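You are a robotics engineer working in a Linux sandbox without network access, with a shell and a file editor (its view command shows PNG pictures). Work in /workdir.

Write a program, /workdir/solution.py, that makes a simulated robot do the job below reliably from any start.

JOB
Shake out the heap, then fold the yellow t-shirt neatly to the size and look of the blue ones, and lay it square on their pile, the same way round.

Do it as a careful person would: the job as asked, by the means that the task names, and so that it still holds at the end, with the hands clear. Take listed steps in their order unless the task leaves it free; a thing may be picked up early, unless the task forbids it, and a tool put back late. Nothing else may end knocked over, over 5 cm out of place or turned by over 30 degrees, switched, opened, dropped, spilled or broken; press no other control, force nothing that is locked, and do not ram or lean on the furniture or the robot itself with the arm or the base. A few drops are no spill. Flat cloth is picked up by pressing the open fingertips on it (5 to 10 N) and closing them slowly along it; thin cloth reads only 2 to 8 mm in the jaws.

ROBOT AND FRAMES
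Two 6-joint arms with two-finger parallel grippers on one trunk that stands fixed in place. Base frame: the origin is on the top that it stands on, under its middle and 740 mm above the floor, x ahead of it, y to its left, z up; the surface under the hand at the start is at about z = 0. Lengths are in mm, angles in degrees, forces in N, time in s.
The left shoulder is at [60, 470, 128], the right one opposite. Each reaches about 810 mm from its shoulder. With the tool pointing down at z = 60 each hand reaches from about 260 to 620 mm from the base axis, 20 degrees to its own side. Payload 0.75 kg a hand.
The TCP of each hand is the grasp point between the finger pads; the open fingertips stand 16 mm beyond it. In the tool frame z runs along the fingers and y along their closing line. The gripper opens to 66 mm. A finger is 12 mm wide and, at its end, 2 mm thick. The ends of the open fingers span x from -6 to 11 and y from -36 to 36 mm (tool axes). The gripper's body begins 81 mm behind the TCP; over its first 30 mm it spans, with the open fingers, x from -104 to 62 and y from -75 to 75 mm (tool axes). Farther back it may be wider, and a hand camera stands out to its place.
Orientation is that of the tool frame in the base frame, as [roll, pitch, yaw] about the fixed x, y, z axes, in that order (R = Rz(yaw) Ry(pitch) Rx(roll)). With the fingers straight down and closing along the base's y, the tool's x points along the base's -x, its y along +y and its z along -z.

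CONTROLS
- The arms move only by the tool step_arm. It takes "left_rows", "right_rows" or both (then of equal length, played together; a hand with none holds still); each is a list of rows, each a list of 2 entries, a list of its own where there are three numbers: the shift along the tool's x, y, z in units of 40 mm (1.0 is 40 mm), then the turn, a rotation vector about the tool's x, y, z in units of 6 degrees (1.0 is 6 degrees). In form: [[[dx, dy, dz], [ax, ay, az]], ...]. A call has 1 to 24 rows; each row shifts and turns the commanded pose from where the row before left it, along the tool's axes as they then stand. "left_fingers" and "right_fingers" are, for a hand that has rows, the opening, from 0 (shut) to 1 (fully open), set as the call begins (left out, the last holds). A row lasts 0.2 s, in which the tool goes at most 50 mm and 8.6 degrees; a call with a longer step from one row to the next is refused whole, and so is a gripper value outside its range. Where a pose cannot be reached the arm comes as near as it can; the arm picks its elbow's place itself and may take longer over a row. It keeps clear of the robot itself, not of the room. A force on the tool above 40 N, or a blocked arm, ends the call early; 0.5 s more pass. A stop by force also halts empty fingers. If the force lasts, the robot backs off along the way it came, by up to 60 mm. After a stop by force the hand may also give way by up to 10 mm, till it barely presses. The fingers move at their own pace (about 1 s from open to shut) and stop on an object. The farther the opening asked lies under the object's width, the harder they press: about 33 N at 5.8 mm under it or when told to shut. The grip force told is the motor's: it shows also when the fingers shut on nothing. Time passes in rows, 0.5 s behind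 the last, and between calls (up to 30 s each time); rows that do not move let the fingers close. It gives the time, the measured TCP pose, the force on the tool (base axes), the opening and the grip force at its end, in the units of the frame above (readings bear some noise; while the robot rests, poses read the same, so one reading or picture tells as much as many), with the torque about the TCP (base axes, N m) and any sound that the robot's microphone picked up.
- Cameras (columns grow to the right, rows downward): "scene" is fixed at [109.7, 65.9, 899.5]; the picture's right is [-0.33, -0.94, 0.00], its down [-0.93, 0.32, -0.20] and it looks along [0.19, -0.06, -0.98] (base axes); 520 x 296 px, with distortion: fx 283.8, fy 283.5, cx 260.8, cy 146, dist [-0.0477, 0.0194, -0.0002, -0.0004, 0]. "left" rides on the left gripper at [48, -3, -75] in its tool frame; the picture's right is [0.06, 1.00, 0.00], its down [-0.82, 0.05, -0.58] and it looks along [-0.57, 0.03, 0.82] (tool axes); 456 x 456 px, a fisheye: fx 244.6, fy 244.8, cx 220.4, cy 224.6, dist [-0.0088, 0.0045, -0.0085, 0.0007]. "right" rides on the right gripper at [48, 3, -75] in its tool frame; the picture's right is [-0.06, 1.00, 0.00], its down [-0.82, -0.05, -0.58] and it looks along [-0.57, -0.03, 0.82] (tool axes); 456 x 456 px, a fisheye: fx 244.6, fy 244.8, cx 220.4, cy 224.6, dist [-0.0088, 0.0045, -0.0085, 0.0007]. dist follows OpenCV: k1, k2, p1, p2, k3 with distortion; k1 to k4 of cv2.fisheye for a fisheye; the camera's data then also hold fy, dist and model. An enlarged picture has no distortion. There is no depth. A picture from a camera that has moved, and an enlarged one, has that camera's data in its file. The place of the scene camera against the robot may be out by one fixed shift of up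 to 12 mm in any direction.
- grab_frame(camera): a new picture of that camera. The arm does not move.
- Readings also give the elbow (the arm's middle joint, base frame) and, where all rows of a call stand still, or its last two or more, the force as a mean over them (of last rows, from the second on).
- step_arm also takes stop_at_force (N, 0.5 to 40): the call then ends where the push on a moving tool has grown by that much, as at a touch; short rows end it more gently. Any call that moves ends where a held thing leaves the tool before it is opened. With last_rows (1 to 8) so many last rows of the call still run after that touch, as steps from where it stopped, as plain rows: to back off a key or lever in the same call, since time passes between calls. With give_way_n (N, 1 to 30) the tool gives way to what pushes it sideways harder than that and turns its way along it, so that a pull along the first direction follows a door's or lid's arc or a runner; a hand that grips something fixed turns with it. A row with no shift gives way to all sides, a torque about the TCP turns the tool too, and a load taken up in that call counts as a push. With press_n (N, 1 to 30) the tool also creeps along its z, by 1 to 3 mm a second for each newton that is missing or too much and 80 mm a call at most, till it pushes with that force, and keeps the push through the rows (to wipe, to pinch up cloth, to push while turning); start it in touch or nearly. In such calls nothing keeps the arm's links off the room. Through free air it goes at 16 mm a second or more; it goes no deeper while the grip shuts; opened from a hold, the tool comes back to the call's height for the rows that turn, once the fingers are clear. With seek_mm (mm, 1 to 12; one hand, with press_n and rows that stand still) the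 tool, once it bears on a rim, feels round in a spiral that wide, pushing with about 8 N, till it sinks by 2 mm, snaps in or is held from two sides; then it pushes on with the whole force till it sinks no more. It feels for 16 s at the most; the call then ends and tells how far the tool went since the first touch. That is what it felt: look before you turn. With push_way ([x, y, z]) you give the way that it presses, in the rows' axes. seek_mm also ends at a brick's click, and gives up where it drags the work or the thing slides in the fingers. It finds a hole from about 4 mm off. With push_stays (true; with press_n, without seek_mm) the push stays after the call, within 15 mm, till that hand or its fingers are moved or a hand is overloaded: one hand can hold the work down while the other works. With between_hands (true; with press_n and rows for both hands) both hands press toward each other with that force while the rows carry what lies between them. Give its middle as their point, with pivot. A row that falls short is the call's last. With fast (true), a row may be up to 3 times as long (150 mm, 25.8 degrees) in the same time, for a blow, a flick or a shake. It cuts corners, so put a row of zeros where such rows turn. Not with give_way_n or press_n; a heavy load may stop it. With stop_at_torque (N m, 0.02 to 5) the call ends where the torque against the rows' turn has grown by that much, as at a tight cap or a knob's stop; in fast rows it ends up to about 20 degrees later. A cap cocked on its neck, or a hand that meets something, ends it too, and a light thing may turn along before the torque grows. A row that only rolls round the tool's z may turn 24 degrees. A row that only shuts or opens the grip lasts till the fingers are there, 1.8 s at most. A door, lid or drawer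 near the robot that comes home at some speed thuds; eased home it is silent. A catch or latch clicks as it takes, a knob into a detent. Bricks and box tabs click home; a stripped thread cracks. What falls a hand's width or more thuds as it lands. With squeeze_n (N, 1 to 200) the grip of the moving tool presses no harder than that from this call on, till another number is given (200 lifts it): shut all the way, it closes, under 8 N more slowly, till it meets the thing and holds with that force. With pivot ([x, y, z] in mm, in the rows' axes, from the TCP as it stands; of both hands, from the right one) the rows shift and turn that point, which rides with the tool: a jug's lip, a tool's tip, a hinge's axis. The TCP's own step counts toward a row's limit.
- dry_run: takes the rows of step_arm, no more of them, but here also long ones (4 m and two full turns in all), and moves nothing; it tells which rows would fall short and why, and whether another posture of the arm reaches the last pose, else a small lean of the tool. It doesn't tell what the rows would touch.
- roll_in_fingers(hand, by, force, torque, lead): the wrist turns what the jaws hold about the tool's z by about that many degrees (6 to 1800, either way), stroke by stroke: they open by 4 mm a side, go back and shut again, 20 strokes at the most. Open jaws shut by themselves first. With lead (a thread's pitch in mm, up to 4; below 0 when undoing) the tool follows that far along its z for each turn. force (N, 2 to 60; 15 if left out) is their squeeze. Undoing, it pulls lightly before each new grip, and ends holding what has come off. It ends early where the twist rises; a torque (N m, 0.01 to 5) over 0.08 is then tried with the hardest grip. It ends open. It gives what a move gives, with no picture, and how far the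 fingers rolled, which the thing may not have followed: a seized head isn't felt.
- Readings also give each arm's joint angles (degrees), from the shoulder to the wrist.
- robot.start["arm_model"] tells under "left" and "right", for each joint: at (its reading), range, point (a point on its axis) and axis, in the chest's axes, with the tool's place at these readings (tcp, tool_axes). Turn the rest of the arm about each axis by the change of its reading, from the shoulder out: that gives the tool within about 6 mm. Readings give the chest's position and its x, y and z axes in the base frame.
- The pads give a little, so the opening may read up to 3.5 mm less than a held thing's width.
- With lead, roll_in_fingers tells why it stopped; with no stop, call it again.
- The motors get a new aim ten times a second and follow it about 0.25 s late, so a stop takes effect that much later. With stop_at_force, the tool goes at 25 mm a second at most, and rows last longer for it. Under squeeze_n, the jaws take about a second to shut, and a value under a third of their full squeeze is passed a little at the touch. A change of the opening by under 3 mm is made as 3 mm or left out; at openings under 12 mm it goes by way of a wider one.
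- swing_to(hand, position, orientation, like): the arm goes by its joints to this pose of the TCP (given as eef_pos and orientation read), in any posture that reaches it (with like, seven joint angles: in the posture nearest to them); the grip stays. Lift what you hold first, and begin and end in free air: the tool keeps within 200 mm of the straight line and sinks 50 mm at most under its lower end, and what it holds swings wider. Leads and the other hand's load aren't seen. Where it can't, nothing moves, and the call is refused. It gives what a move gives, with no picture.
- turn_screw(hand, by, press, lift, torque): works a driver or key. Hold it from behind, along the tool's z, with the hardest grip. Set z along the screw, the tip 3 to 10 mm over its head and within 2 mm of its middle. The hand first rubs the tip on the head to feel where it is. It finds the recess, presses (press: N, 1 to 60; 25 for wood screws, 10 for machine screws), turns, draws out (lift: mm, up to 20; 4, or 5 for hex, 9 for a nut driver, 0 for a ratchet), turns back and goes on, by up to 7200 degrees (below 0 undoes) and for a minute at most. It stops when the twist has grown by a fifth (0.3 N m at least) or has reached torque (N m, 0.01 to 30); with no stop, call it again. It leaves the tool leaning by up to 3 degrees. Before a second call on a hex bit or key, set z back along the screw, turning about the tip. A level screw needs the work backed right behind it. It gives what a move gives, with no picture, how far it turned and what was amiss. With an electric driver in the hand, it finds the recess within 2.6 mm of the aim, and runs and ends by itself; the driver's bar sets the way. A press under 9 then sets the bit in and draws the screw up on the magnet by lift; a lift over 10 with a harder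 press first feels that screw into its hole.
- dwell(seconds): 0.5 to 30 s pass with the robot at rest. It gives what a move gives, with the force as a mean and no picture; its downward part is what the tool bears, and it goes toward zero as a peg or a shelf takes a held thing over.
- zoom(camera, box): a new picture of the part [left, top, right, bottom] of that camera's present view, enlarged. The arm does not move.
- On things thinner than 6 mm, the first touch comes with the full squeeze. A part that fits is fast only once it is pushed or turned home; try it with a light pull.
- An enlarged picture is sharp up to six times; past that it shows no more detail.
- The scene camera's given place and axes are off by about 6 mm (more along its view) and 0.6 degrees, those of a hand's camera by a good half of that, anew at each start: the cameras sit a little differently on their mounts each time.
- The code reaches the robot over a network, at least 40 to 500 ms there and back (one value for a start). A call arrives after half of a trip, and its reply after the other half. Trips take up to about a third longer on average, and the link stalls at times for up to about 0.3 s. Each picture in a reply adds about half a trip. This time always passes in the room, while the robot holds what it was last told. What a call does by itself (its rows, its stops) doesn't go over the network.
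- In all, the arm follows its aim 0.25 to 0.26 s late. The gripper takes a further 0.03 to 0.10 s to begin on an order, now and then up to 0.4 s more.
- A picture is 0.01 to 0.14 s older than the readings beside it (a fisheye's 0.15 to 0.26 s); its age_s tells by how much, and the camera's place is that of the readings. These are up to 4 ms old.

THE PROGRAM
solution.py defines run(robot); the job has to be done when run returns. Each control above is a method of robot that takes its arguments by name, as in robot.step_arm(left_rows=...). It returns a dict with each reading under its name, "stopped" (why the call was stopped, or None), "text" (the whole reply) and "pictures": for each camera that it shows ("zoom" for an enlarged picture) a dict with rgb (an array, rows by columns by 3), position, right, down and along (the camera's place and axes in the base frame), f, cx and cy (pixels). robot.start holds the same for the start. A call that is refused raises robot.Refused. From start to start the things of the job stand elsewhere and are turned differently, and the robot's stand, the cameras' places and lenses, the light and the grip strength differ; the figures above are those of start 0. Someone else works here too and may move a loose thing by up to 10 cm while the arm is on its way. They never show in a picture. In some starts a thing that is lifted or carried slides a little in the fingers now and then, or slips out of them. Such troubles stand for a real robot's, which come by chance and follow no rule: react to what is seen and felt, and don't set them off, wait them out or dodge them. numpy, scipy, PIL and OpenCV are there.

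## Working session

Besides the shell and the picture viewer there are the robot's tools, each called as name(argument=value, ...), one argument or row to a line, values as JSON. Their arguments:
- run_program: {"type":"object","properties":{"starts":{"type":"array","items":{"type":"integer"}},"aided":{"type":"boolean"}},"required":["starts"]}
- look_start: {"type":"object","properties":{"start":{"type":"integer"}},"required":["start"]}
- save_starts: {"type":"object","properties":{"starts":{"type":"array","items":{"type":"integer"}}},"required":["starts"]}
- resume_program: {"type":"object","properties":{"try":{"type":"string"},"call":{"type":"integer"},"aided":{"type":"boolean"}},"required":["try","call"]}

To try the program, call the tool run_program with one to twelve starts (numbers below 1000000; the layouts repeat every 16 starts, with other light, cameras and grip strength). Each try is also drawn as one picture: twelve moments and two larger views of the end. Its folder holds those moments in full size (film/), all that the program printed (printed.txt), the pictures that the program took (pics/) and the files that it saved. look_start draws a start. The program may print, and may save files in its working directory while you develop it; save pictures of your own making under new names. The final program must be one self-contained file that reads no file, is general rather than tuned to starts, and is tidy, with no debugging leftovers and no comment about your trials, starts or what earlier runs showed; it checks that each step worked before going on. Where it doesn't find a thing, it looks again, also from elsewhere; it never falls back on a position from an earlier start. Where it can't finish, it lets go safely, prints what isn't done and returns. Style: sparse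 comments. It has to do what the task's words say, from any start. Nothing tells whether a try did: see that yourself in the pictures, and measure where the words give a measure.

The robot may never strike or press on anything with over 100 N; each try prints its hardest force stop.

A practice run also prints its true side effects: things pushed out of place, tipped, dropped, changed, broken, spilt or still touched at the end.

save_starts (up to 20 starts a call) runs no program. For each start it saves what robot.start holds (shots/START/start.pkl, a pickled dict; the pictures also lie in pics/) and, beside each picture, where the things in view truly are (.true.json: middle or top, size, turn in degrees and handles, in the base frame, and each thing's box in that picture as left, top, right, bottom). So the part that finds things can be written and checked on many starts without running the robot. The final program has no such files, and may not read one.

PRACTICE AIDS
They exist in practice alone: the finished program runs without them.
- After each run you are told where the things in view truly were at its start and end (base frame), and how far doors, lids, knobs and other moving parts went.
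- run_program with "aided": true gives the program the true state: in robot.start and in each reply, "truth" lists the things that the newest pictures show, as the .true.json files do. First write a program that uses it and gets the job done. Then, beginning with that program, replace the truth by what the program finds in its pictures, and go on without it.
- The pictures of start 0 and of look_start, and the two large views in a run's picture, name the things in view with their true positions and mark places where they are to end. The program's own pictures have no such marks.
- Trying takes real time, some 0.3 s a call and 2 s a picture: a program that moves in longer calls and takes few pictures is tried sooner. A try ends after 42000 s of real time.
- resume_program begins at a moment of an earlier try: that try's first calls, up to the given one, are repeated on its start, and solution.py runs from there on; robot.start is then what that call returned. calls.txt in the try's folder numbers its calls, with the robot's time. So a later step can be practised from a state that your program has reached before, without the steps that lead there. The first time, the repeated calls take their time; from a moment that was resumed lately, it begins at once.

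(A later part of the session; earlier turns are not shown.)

View /workdir/tmp/m.png

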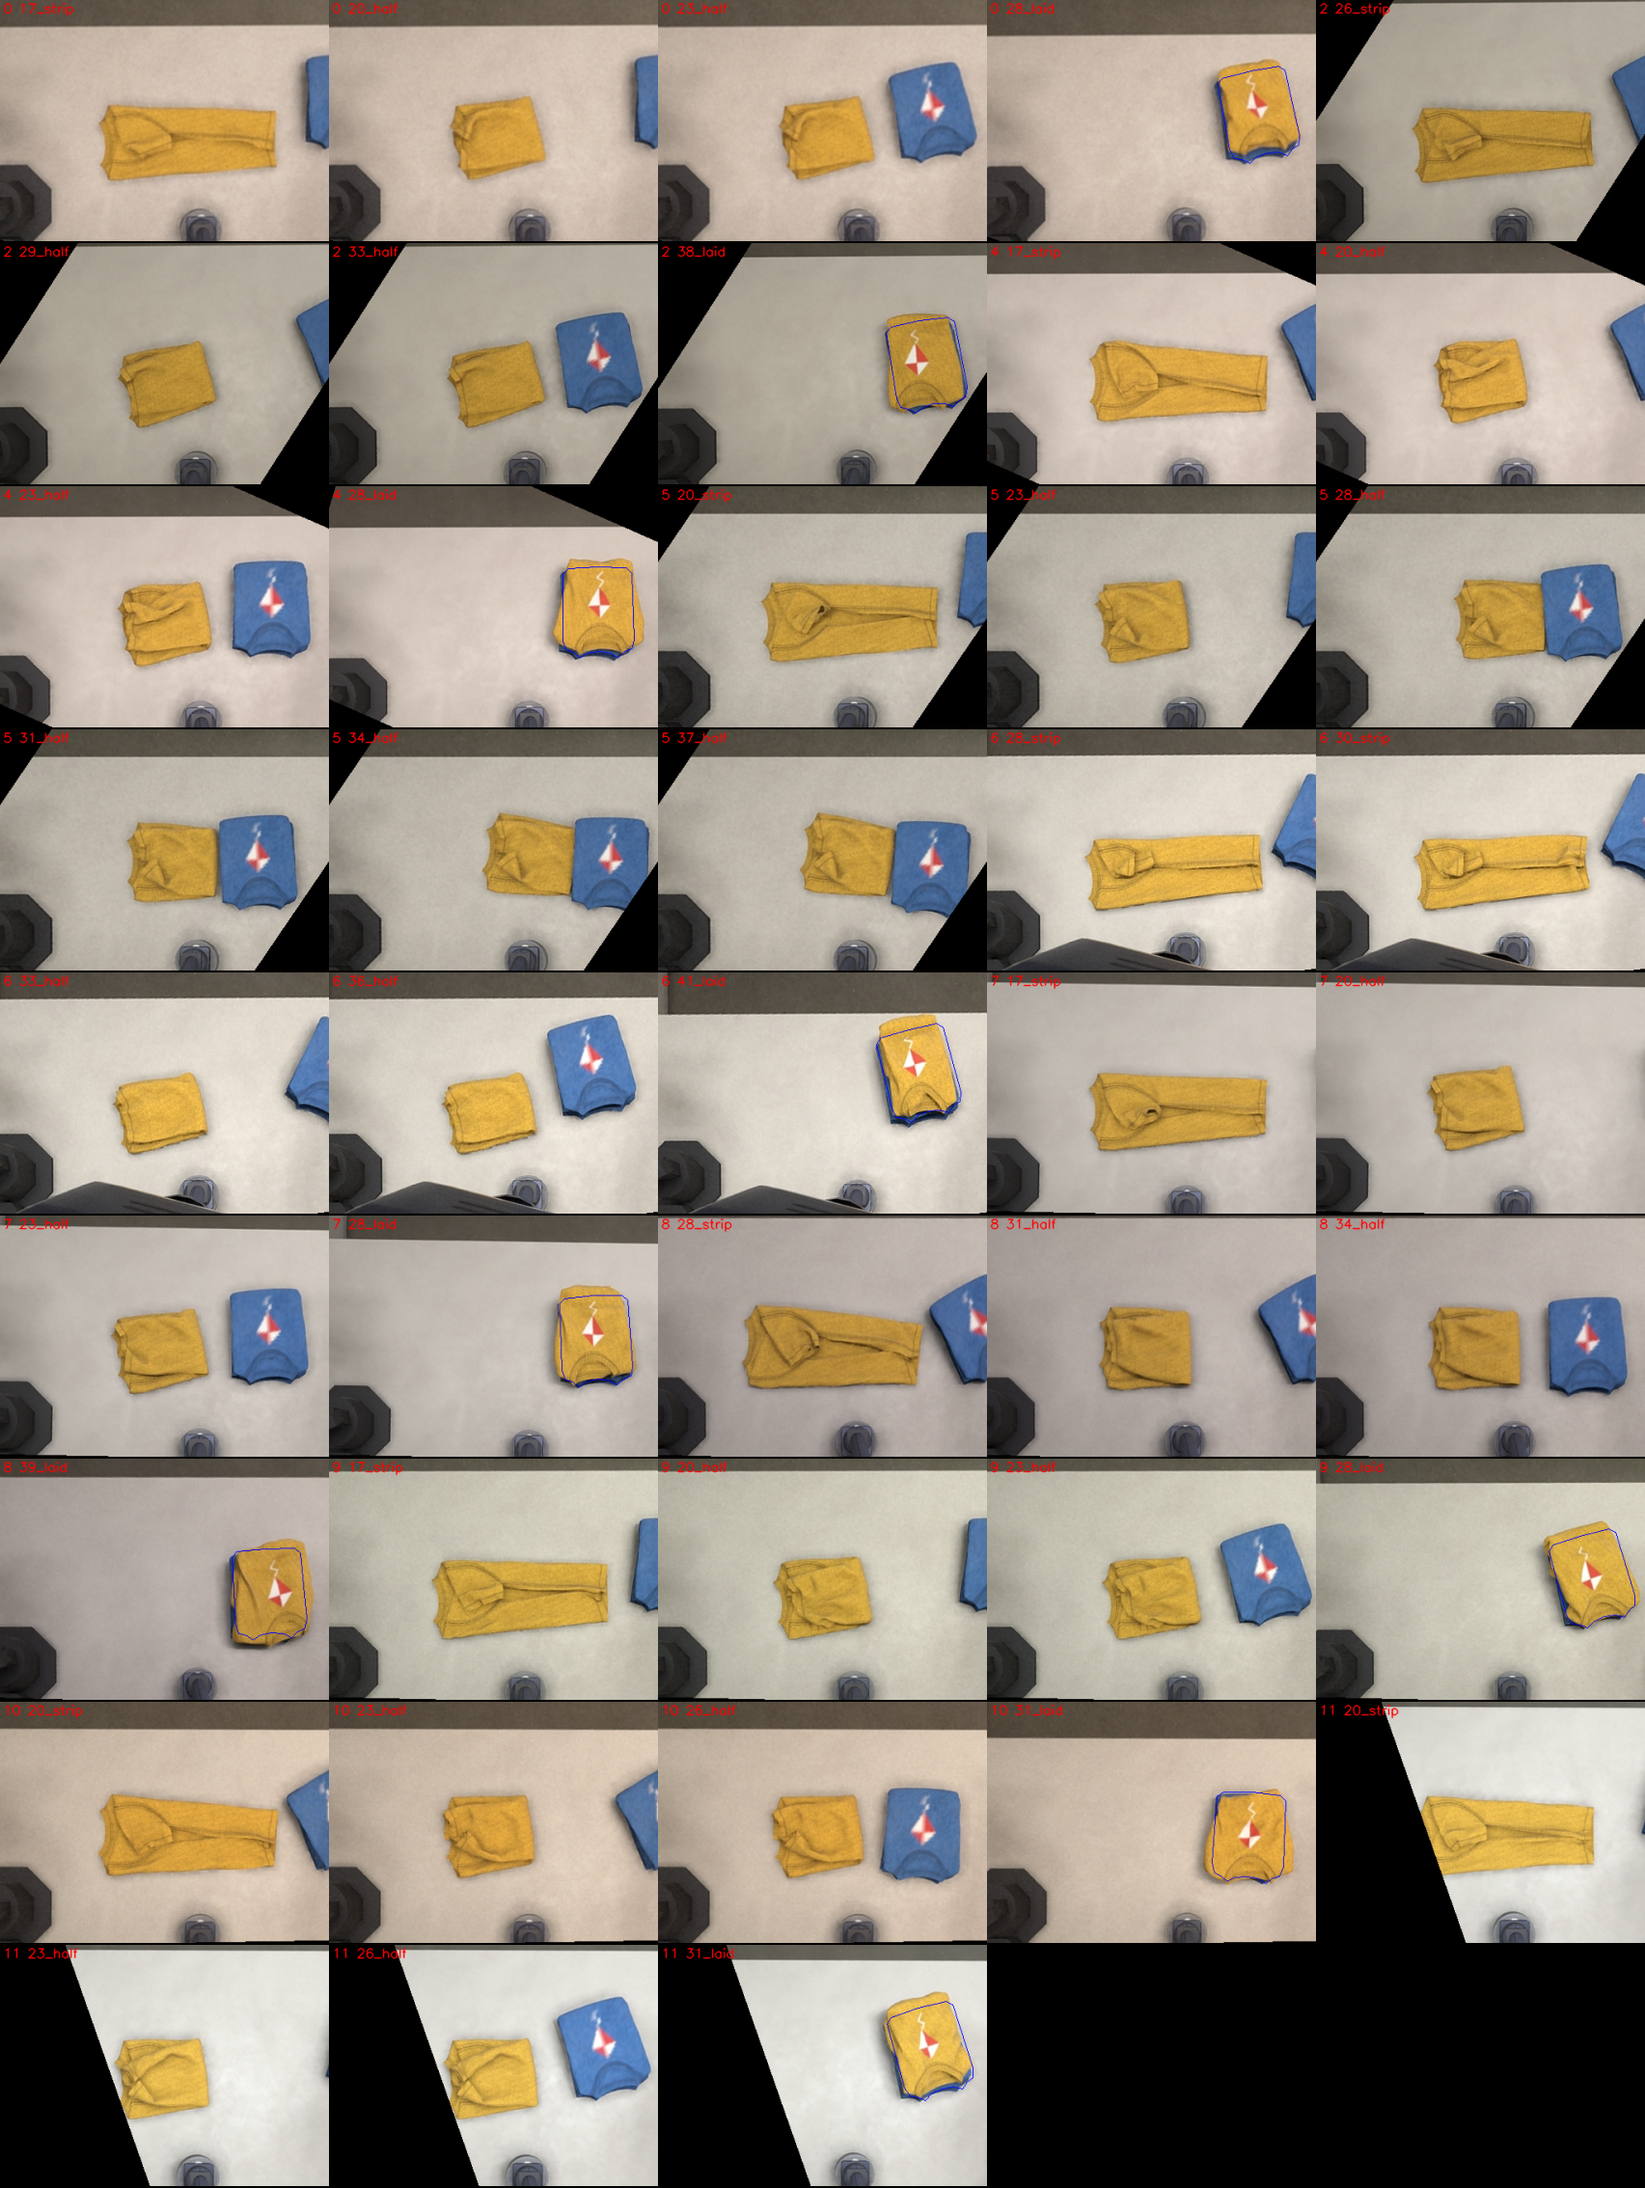

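View /workdir/runs/030_start0/film.png

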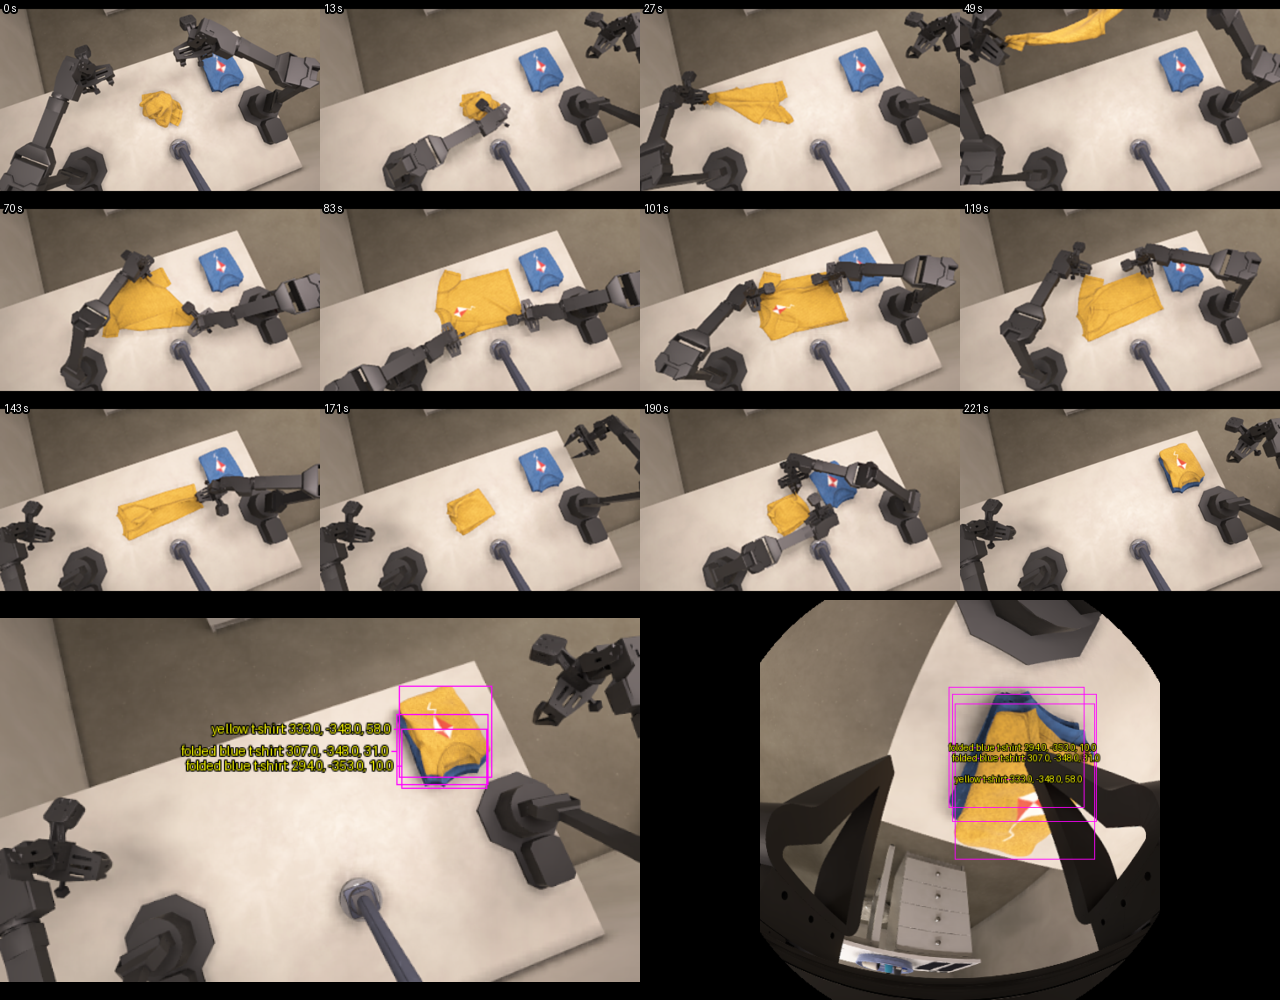

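```bash
cd /workdir && grep -l "force" runs/03[02]_*/log.txt; grep -n -B6 -A3 "force" runs/03[02]_*/log.txt | cut -c1-230 | head -70
```

```text
runs/032_start16/log.txt
runs/032_start18/log.txt
runs/032_start16/log.txt-45-<v10> lie [253. -26. 267. 359. 138.] 0.956 True True
runs/032_start16/log.txt-46-    truth {'own_corners': [[98, -239, 7], [377, -251, 2], [503, 78, 8], [218, 97, 15]], 'neck': [259, 178, 2], 'lies_open': 0.88, 'top_z': 21, 'corners': [[503, 78, 8], [123, 155, 7], [88, -236, 11], [3
runs/032_start16/log.txt-47-<v11> lay [355. 153.] [ 325. -226.] 380
runs/032_start16/log.txt-48-  [43 t=88.2 +2] 11r  L[357 125  50] F[0 0 3] w39.8 g0.1 R[ 345 -252   55] F[ 0 -1 10] w39.8 g0.8 
runs/032_start16/log.txt-49-<v12> sight left [355. 153.] [-3.57171736 -6.2644102 ] 0.993 [ 2.3 -8.2  0.2]
runs/032_start16/log.txt-50-<v13> sight right [ 324. -245.] [-1.92898266  2.06858065] 0.999 [ 1.6 -0.2  2.3]
runs/032_start16/log.txt:51:  [46 t=89.8 +7] 2r  L[357 151  23] F[-1  3 -1] w39.8 g0.1 R[ 345 -248   55] F[-2 -1  7] w39.8 g0.0 stopped in row 2 (right hand): the force on the tool passed its limit at 45 N (the readings are from a
runs/032_start16/log.txt:52:SETBACK stopped in row 2 (right hand): the force on the tool passed its limit at 45 N (the readings are from after the stop); the commanded pose is now the measured one
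runs/032_start16/log.txt-53-  [47 t=90.8 +9] 2r  L[357 151  23] F[-3  5  0] w39.8 g0.2 R[ 345 -250   55] F[-2 -2  7] w39.8 g0.4 
runs/032_start16/log.txt-54-  [48 t=93.6 +7] 10r  L[275 496 185] F[ 4 -1  2] w39.8 g0.1 R[ 274 -502  223] F[-1  1 -5] w39.8 g0.1 
runs/032_start16/log.txt-55-<v14> lie [252. -26. 267.  -0. 138.] 0.957 True True
runs/032_start16/log.txt-56-    truth {'own_corners': [[98, -239, 7], [377, -251, 2], [503, 78, 8], [218, 97, 15]], 'neck': [259, 178, 2], 'lies_open': 0.88, 'top_z': 21, 'corners': [[503, 78, 8], [123, 155, 7], [88, -236, 11], [3
runs/032_start16/log.txt-57-<v15> lay [355. 153.] [ 325. -226.] 379
runs/032_start16/log.txt-58-  [50 t=97.1 +2] 11r  L[364 129  59] F[0 0 2] w39.8 g0.0 R[ 350 -252   56] F[1 0 5] w39.8 g0.0 
runs/032_start16/log.txt-59-<v16> sight left [355. 153.] [-3.9902562  -0.27902589] 0.994 [ 5.9 -1.9  0.2]
runs/032_start16/log.txt-60-<v17> sight right [ 324. -245.] [-1.99969539  0.03490481] 0.999 [ 3.5 -2.3  2.3]
runs/032_start16/log.txt:61:  [53 t=98.8 +2] 2r  L[362 149  31] F[-2  2 -1] w39.8 g0.0 R[ 350 -249   56] F[-2 -1  6] w39.8 g0.1 stopped in row 2 (right hand): the force on the tool passed its limit at 41 N (the readings are from a
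runs/032_start16/log.txt:62:SETBACK stopped in row 2 (right hand): the force on the tool passed its limit at 41 N (the readings are from after the stop); the commanded pose is now the measured one
runs/032_start16/log.txt-63-  [54 t=99.8 +2] 2r  L[362 149  31] F[-2  2  0] w39.8 g0.1 R[ 350 -249   56] F[-2 -2  6] w39.8 g0.1 
runs/032_start16/log.txt-64-  [55 t=102.4 +3] 10r  L[282 495 184] F[4 0 2] w39.8 g0.1 R[ 276 -500  220] F[ 0  1 -3] w39.8 g0.1 
runs/032_start16/log.txt-65-<v18> lie [252. -26. 267.  -0. 141.] 0.955 True True
--
runs/032_start16/log.txt-80-<v22> lie [256. -23. 266. 356. 135.] 0.959 True True
runs/032_start16/log.txt-81-    truth {'own_corners': [[98, -234, 8], [378, -254, 2], [506, 76, 8], [230, 95, 15]], 'neck': [275, 181, 2], 'lies_open': 0.88, 'top_z': 22, 'corners': [[506, 76, 8], [140, 162, 8], [88, -231, 10], [3
runs/032_start16/log.txt-82-<v23> lay [363. 151.] [ 328. -228.] 380
runs/032_start16/log.txt-83-  [69 t=127.1 +2] 11r  L[371 133  45] F[1 1 3] w39.8 g0.0 R[ 350 -251   58] F[0 0 6] w40.2 g0.3 
runs/032_start16/log.txt-84-<v24> sight left [363. 151.] [1.99725907 0.10467191] 0.983 [ 7.9 -1.8  0.3]
runs/032_start16/log.txt-85-<v25> sight right [ 326. -248.] [13.24947983 -9.18973798] 0.984 [ 1.5 -2.2  2.3]
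runs/032_start16/log.txt:86:  [73 t=129.4 +16] 3r  L[364 149  19] F[-1  2 -2] w39.8 g0.0 R[ 322 -240   42] F[-1  0 -4] w40.2 g0.0 stopped in row 3 (right hand): the force on the tool passed its limit at 93 N (the readings are from
runs/032_start16/log.txt:87:SETBACK stopped in row 3 (right hand): the force on the tool passed its limit at 93 N (the readings are from after the stop); the commanded pose is now the measured one
runs/032_start16/log.txt-88-  [74 t=130.4 +5] 2r  L[364 149  19] F[-2  2  0] w39.8 g0.1 R[ 322 -240   42] F[-1  1 -4] w40.2 g0.0 
runs/032_start16/log.txt-89-  [75 t=133.2 +2] 10r  L[278 495 182] F[4 0 2] w39.8 g0.1 R[ 257 -492  226] F[ 0  1 -3] w40.2 g0.1 
runs/032_start16/log.txt-90-<v26> lie [266. -88. 225. 155.  77.] 0.869 False True
--
runs/032_start18/log.txt-76-<v18> lie [254. -25. 269. 357. 145.] 0.953 True True
runs/032_start18/log.txt-77-    truth {'own_corners': [[80, -220, 14], [344, -232, 2], [481, 98, 5], [193, 95, 11]], 'neck': [234, 191, 2], 'lies_open': 0.89, 'top_z': 20, 'corners': [[481, 98, 5], [110, 164, 6], [80, -220, 14], [
runs/032_start18/log.txt-78-<v19> lay [351. 158.] [ 324. -224.] 383
runs/032_start18/log.txt-79-  [72 t=143.1 +6] 11r  L[339 150  48] F[ 1 -1  4] w39.6 g0.0 R[ 320 -233   52] F[2 1 4] w39.4 g0.0 
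runs/032_start18/log.txt-80-<v20> sight left [351. 158.] [-2.10193098  1.89258716] 0.991 [-14.2   6.8   2.8]
runs/032_start18/log.txt-81-<v21> sight right [ 324. -243.] [-2.06858065  1.92898266] 0.997 [-23.9  14.5   3.2]
runs/032_start18/log.txt:82:  [75 t=144.8 +15] 2r  L[334 162  25] F[-2  2  0] w39.6 g0.0 R[ 308 -231   38] F[-1  0 -5] w39.4 g0.1 stopped in row 2 (right hand): the force on the tool passed its limit at 102 N (the readings are fro
runs/032_start18/log.txt:83:SETBACK stopped in row 2 (right hand): the force on the tool passed its limit at 102 N (the readings are from after the stop); the commanded pose is now the measured one
runs/032_start18/log.txt-84-  [76 t=145.7 +11] 2r  L[334 162  25] F[-2  1 -1] w39.6 g0.0 R[ 308 -231   38] F[-1  0 -4] w39.4 g0.1 
runs/032_start18/log.txt-85-  [77 t=148.4 +8] 10r  L[257 503 186] F[ 3 -1  0] w39.6 g0.0 R[ 247 -486  226] F[ 1  1 -4] w39.4 g0.1 
runs/032_start18/log.txt-86-<v22> lie [253. -24. 268.  -3. 143.] 0.951 True True
```

```bash
cd /workdir && sed -n '/v14/,$p' runs/030_start0/log.txt | cut -c1-220
```

```text
<v14> lie [224.  33. 271.   3.  81.] 0.974 True False
    truth {'own_corners': [[364, -191, 2], [230, -175, 6], [272, 166, 8], [450, 148, 2]], 'neck': [211, 237, 2], 'lies_open': 0.73, 'top_z': 23, 'corners': [[375, -189, 6], [450, 148, 2], [121, 230, 7], [143, -188, 7]]}
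  [54 t=118.7 +2] 11r  L[454 153  45] F[ 1 -1  3] w29.4 g0.0 R[ 371 -150   48] F[1 2 3] w30.2 g0.0 
<v15> sight left [448. 161.] [0. 0.] 0.968 [-10.    0.    0.5]
<v16> sight right [ 384. -163.] [2. 4.] 0.99 [-12.   -4.    1.9]
  [57 t=120.4 +8] 2r  L[438 163  15] F[ 6 -5  2] w29.4 g0.0 R[ 367 -168   21] F[1 2 2] w30.2 g0.1 
  [58 t=121.9 +27] 4r P L[438 163  15] F[2 0 9] w29.4 g0.1 R[ 369 -166   18] F[-1  0 11] w30.2 g0.6 
  [59 t=123.6 +36] 5r P L[431 154  16] F[-4  4  3] w1.7 g33.0 R[ 359 -169   18] F[6 5 6] w2.5 g33.4 
  [60 t=126.9 +60] 13r  L[209 161  32] F[1 0 3] w1.1 g32.9 R[ 222 -162   35] F[2 1 3] w2.2 g33.5 
  [61 t=132.8 +105] 2r  L[208 162  31] F[0 0 3] w23.0 g0.1 R[ 222 -163   34] F[1 1 2] w23.2 g0.1 
  [62 t=134.1 +23] 3r  L[186 191  70] F[ 1  0 -4] w23.0 g0.0 R[ 188 -170   72] F[ 0  0 -3] w23.2 g0.0 
  [63 t=137.6 +6] 14r  L[255 495 180] F[-4  0 -2] w23.0 g0.0 R[ 250 -504  224] F[-2  0 -4] w23.2 g0.2 
<v17> strip 439 [182, 165, 142] 2.2
    truth {'own_corners': [[213, -181, 16], [236, -176, 6], [275, 163, 7], [198, 150, 8]], 'neck': [215, 234, 2], 'lies_open': 0.47, 'top_z': 31, 'corners': [[291, -190, 6], [307, 223, 9], [125, 227, 7], [152, -190, 7]]}
  [65 t=142.6 +3] 20r  R[ 195 -190   56] F[0 0 3] w44.2 g0.1 
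<v18> sight right [ 234. -177.] [-2. -4.] 0.987 [-14.   -8.    1.8]
  [67 t=144.0 +4] 2r  R[ 218 -188   26] F[-2 -3  2] w44.2 g0.0 
  [68 t=145.5 +23] 4r P R[ 219 -186   22] F[-2 -2  1] w44.2 g0.1 
  [69 t=146.7 +19] 3r P R[ 219 -185   20] F[-3 -5 11] w44.8 g1.5 
  [70 t=148.4 +31] 5r P R[ 221 -165   21] F[-1 -6  4] w5.0 g32.7 
  [71 t=150.5 +38] 7r  R[ 259 -145  190] F[-3 -3 -3] w5.0 g32.7 
<v19> dragged [224. 157.] -80
  [73 t=153.9 +60] 12r  R[211 146  32] F[ -4 -14   1] w5.0 g32.6 
  [74 t=160.2 +133] 2r  R[211 146  32] F[0 0 1] w26.9 g0.1 
  [75 t=161.5 +28] 3r  R[205 178  60] F[ 4 13  0] w26.9 g0.1 
  [76 t=166.6 +13] 22r  R[ 255 -500  222] F[-3  0 -4] w26.9 g0.1 
<v20> half 217 [182, 165] 2.1 -79
    truth {'own_corners': [[210, 184, 5], [231, 172, 12], [283, 114, 7], [209, 87, 8]], 'neck': [211, 171, 2], 'lies_open': 0.25, 'top_z': 47, 'corners': [[327, -2, 11], [304, 178, 7], [125, 151, 7], [169, -42, 11]]}
<v21> pile [ 321. -349.] 5 0.94 1.0 [([310.0, -349.0, 31.0], 3.0), ([298.0, -355.0, 10.0], 1.0)]
push 90 162 9
  [79 t=171.1 +2] 15r  R[ 328 -485  115] F[ 1 -1  2] w65.8 g0.0 
  [81 t=172.8 +1] 4r  R[ 326 -459   20] F[ 2 -1  2] w65.8 g0.0 
  [82 t=175.3 +5] 8r  R[ 309 -288   19] F[-5 -3  0] w65.8 g0.0 
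  [83 t=176.8 +2] 4r  R[ 318 -318  146] F[ 0  1 -4] w65.8 g0.1 
  [84 t=180.3 +2] 14r  R[ 256 -500  220] F[-1  1 -3] w65.8 g0.0 
<v22> pile [ 294. -180.] 12 0.951 1.0 [([282.0, -180.0, 31.0], 12.0), ([271.0, -191.0, 10.0], 9.0)]
<v23> half 217 [182, 165] 2.2 -79
    truth {'own_corners': [[210, 184, 5], [231, 172, 12], [283, 114, 7], [209, 87, 8]], 'neck': [211, 171, 2], 'lies_open': 0.25, 'top_z': 47, 'corners': [[327, -2, 11], [304, 178, 7], [125, 151, 7], [169, -42, 11]]}
  [87 t=184.4 +2] 14r  L[200 -33  54] F[0 2 2] w45.9 g0.1 R[330   1  52] F[-8 -8  1] w45.9 g0.2 
<v24> sight left [198. -31.] [-4. 10.] 0.981 [-10.    0.   -0.4]
<v25> sight right [319.   1.] [ 0. -2.] 0.998 [-12.   -4.    1.8]
  [90 t=186.2 +13] 2r  L[185 -44  28] F[-1 12  7] w44.8 g0.0 R[319  -4  18] F[9 9 3] w45.9 g0.6 
  [91 t=187.7 +28] 4r P L[185 -44  28] F[-1 16  5] w45.1 g0.1 R[319  -4  19] F[8 7 7] w46.2 g0.7 
  [92 t=189.4 +41] 5r P L[181 -26  26] F[  2 -11   6] w5.0 g33.2 R[312  19  20] F[ -7 -12   5] w6.2 g32.9 
  [95 t=192.4 +60] 8r  L[169  36 263] F[ 0 -1 -4] w5.0 g33.0 R[293  64 255] F[ 2  3 -2] w5.9 g32.6 
  [96 t=196.5 +86] 17r  L[ 172 -137  272] F[-2  7 -3] w4.8 g32.8 R[ 193 -268  275] F[3 2 3] w5.6 g33.0 
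    truth {'own_corners': [[195, -222, 69], [203, -197, 77], [178, -252, 130], [176, -170, 126]], 'neck': [162, -202, 66], 'lies_open': 0.08, 'top_z': 284, 'corners': [[239, -249, 91], [234, -135, 93], [156, -129, 218], 
  [98 t=199.8 +68] 12r  L[ 362 -101   69] F[-1  0  3] w4.8 g33.3 R[ 380 -228   69] F[-6 -2  5] w5.6 g32.6 
  [99 t=202.2 +52] 2r  L[ 363 -101   69] F[-1 -1  3] w29.7 g0.1 R[ 380 -227   69] F[0 0 1] w29.4 g0.1 
  [100 t=203.6 +24] 3r  L[393 -90  91] F[ 5 -8 -1] w29.7 g0.1 R[ 414 -220  104] F[ 0  1 -3] w29.7 g0.1 
  [101 t=204.9 +2] 3r  L[358  -5 163] F[ 6 -7  1] w29.7 g0.0 R[ 382 -310  171] F[6 2 0] w29.7 g0.0 
  [102 t=208.4 +2] 14r  L[260 491 181] F[4 0 1] w29.7 g0.1 R[ 257 -499  223] F[4 0 3] w29.7 g0.1 
<v28> laid [  5.  -7.  17. -12.  20.  20.] 3.6 1.1 [([282.0, -180.0, 31.0], 12.0), ([271.0, -191.0, 10.0], 9.0)]
    truth {'own_corners': [[218, -223, 46], [226, -181, 44], [267, -238, 73], [265, -150, 72]], 'neck': [204, -196, 43], 'lies_open': 0.25, 'top_z': 83, 'corners': [[407, -225, 61], [389, -84, 62], [191, -109, 49], [229,
<v29> pile [ 305. -176.] 17 0.851 1.0 [([282.0, -180.0, 31.0], 12.0), ([271.0, -191.0, 10.0], 9.0)]
push 270 174 -14
  [105 t=212.1 +2] 11r  R[259 -42 112] F[-3 -9  0] w65.5 g0.0 
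  [107 t=213.9 +1] 4r  R[260 -58  16] F[ 1 13  4] w65.5 g0.1 
  [108 t=216.2 +28] 8r  R[ 324 -243   16] F[4 6 1] w65.5 g0.1 
  [109 t=217.7 +11] 4r  R[ 323 -215  143] F[ 0  0 -3] w65.5 g0.1 
  [110 t=220.3 +2] 9r  R[ 253 -499  218] F[ 0  1 -2] w65.5 g0.2 
<v30> pile [ 334. -346.] 5 0.878 1.0 [([307.0, -348.0, 31.0], 4.0), ([294.0, -353.0, 10.0], 2.0)]
```

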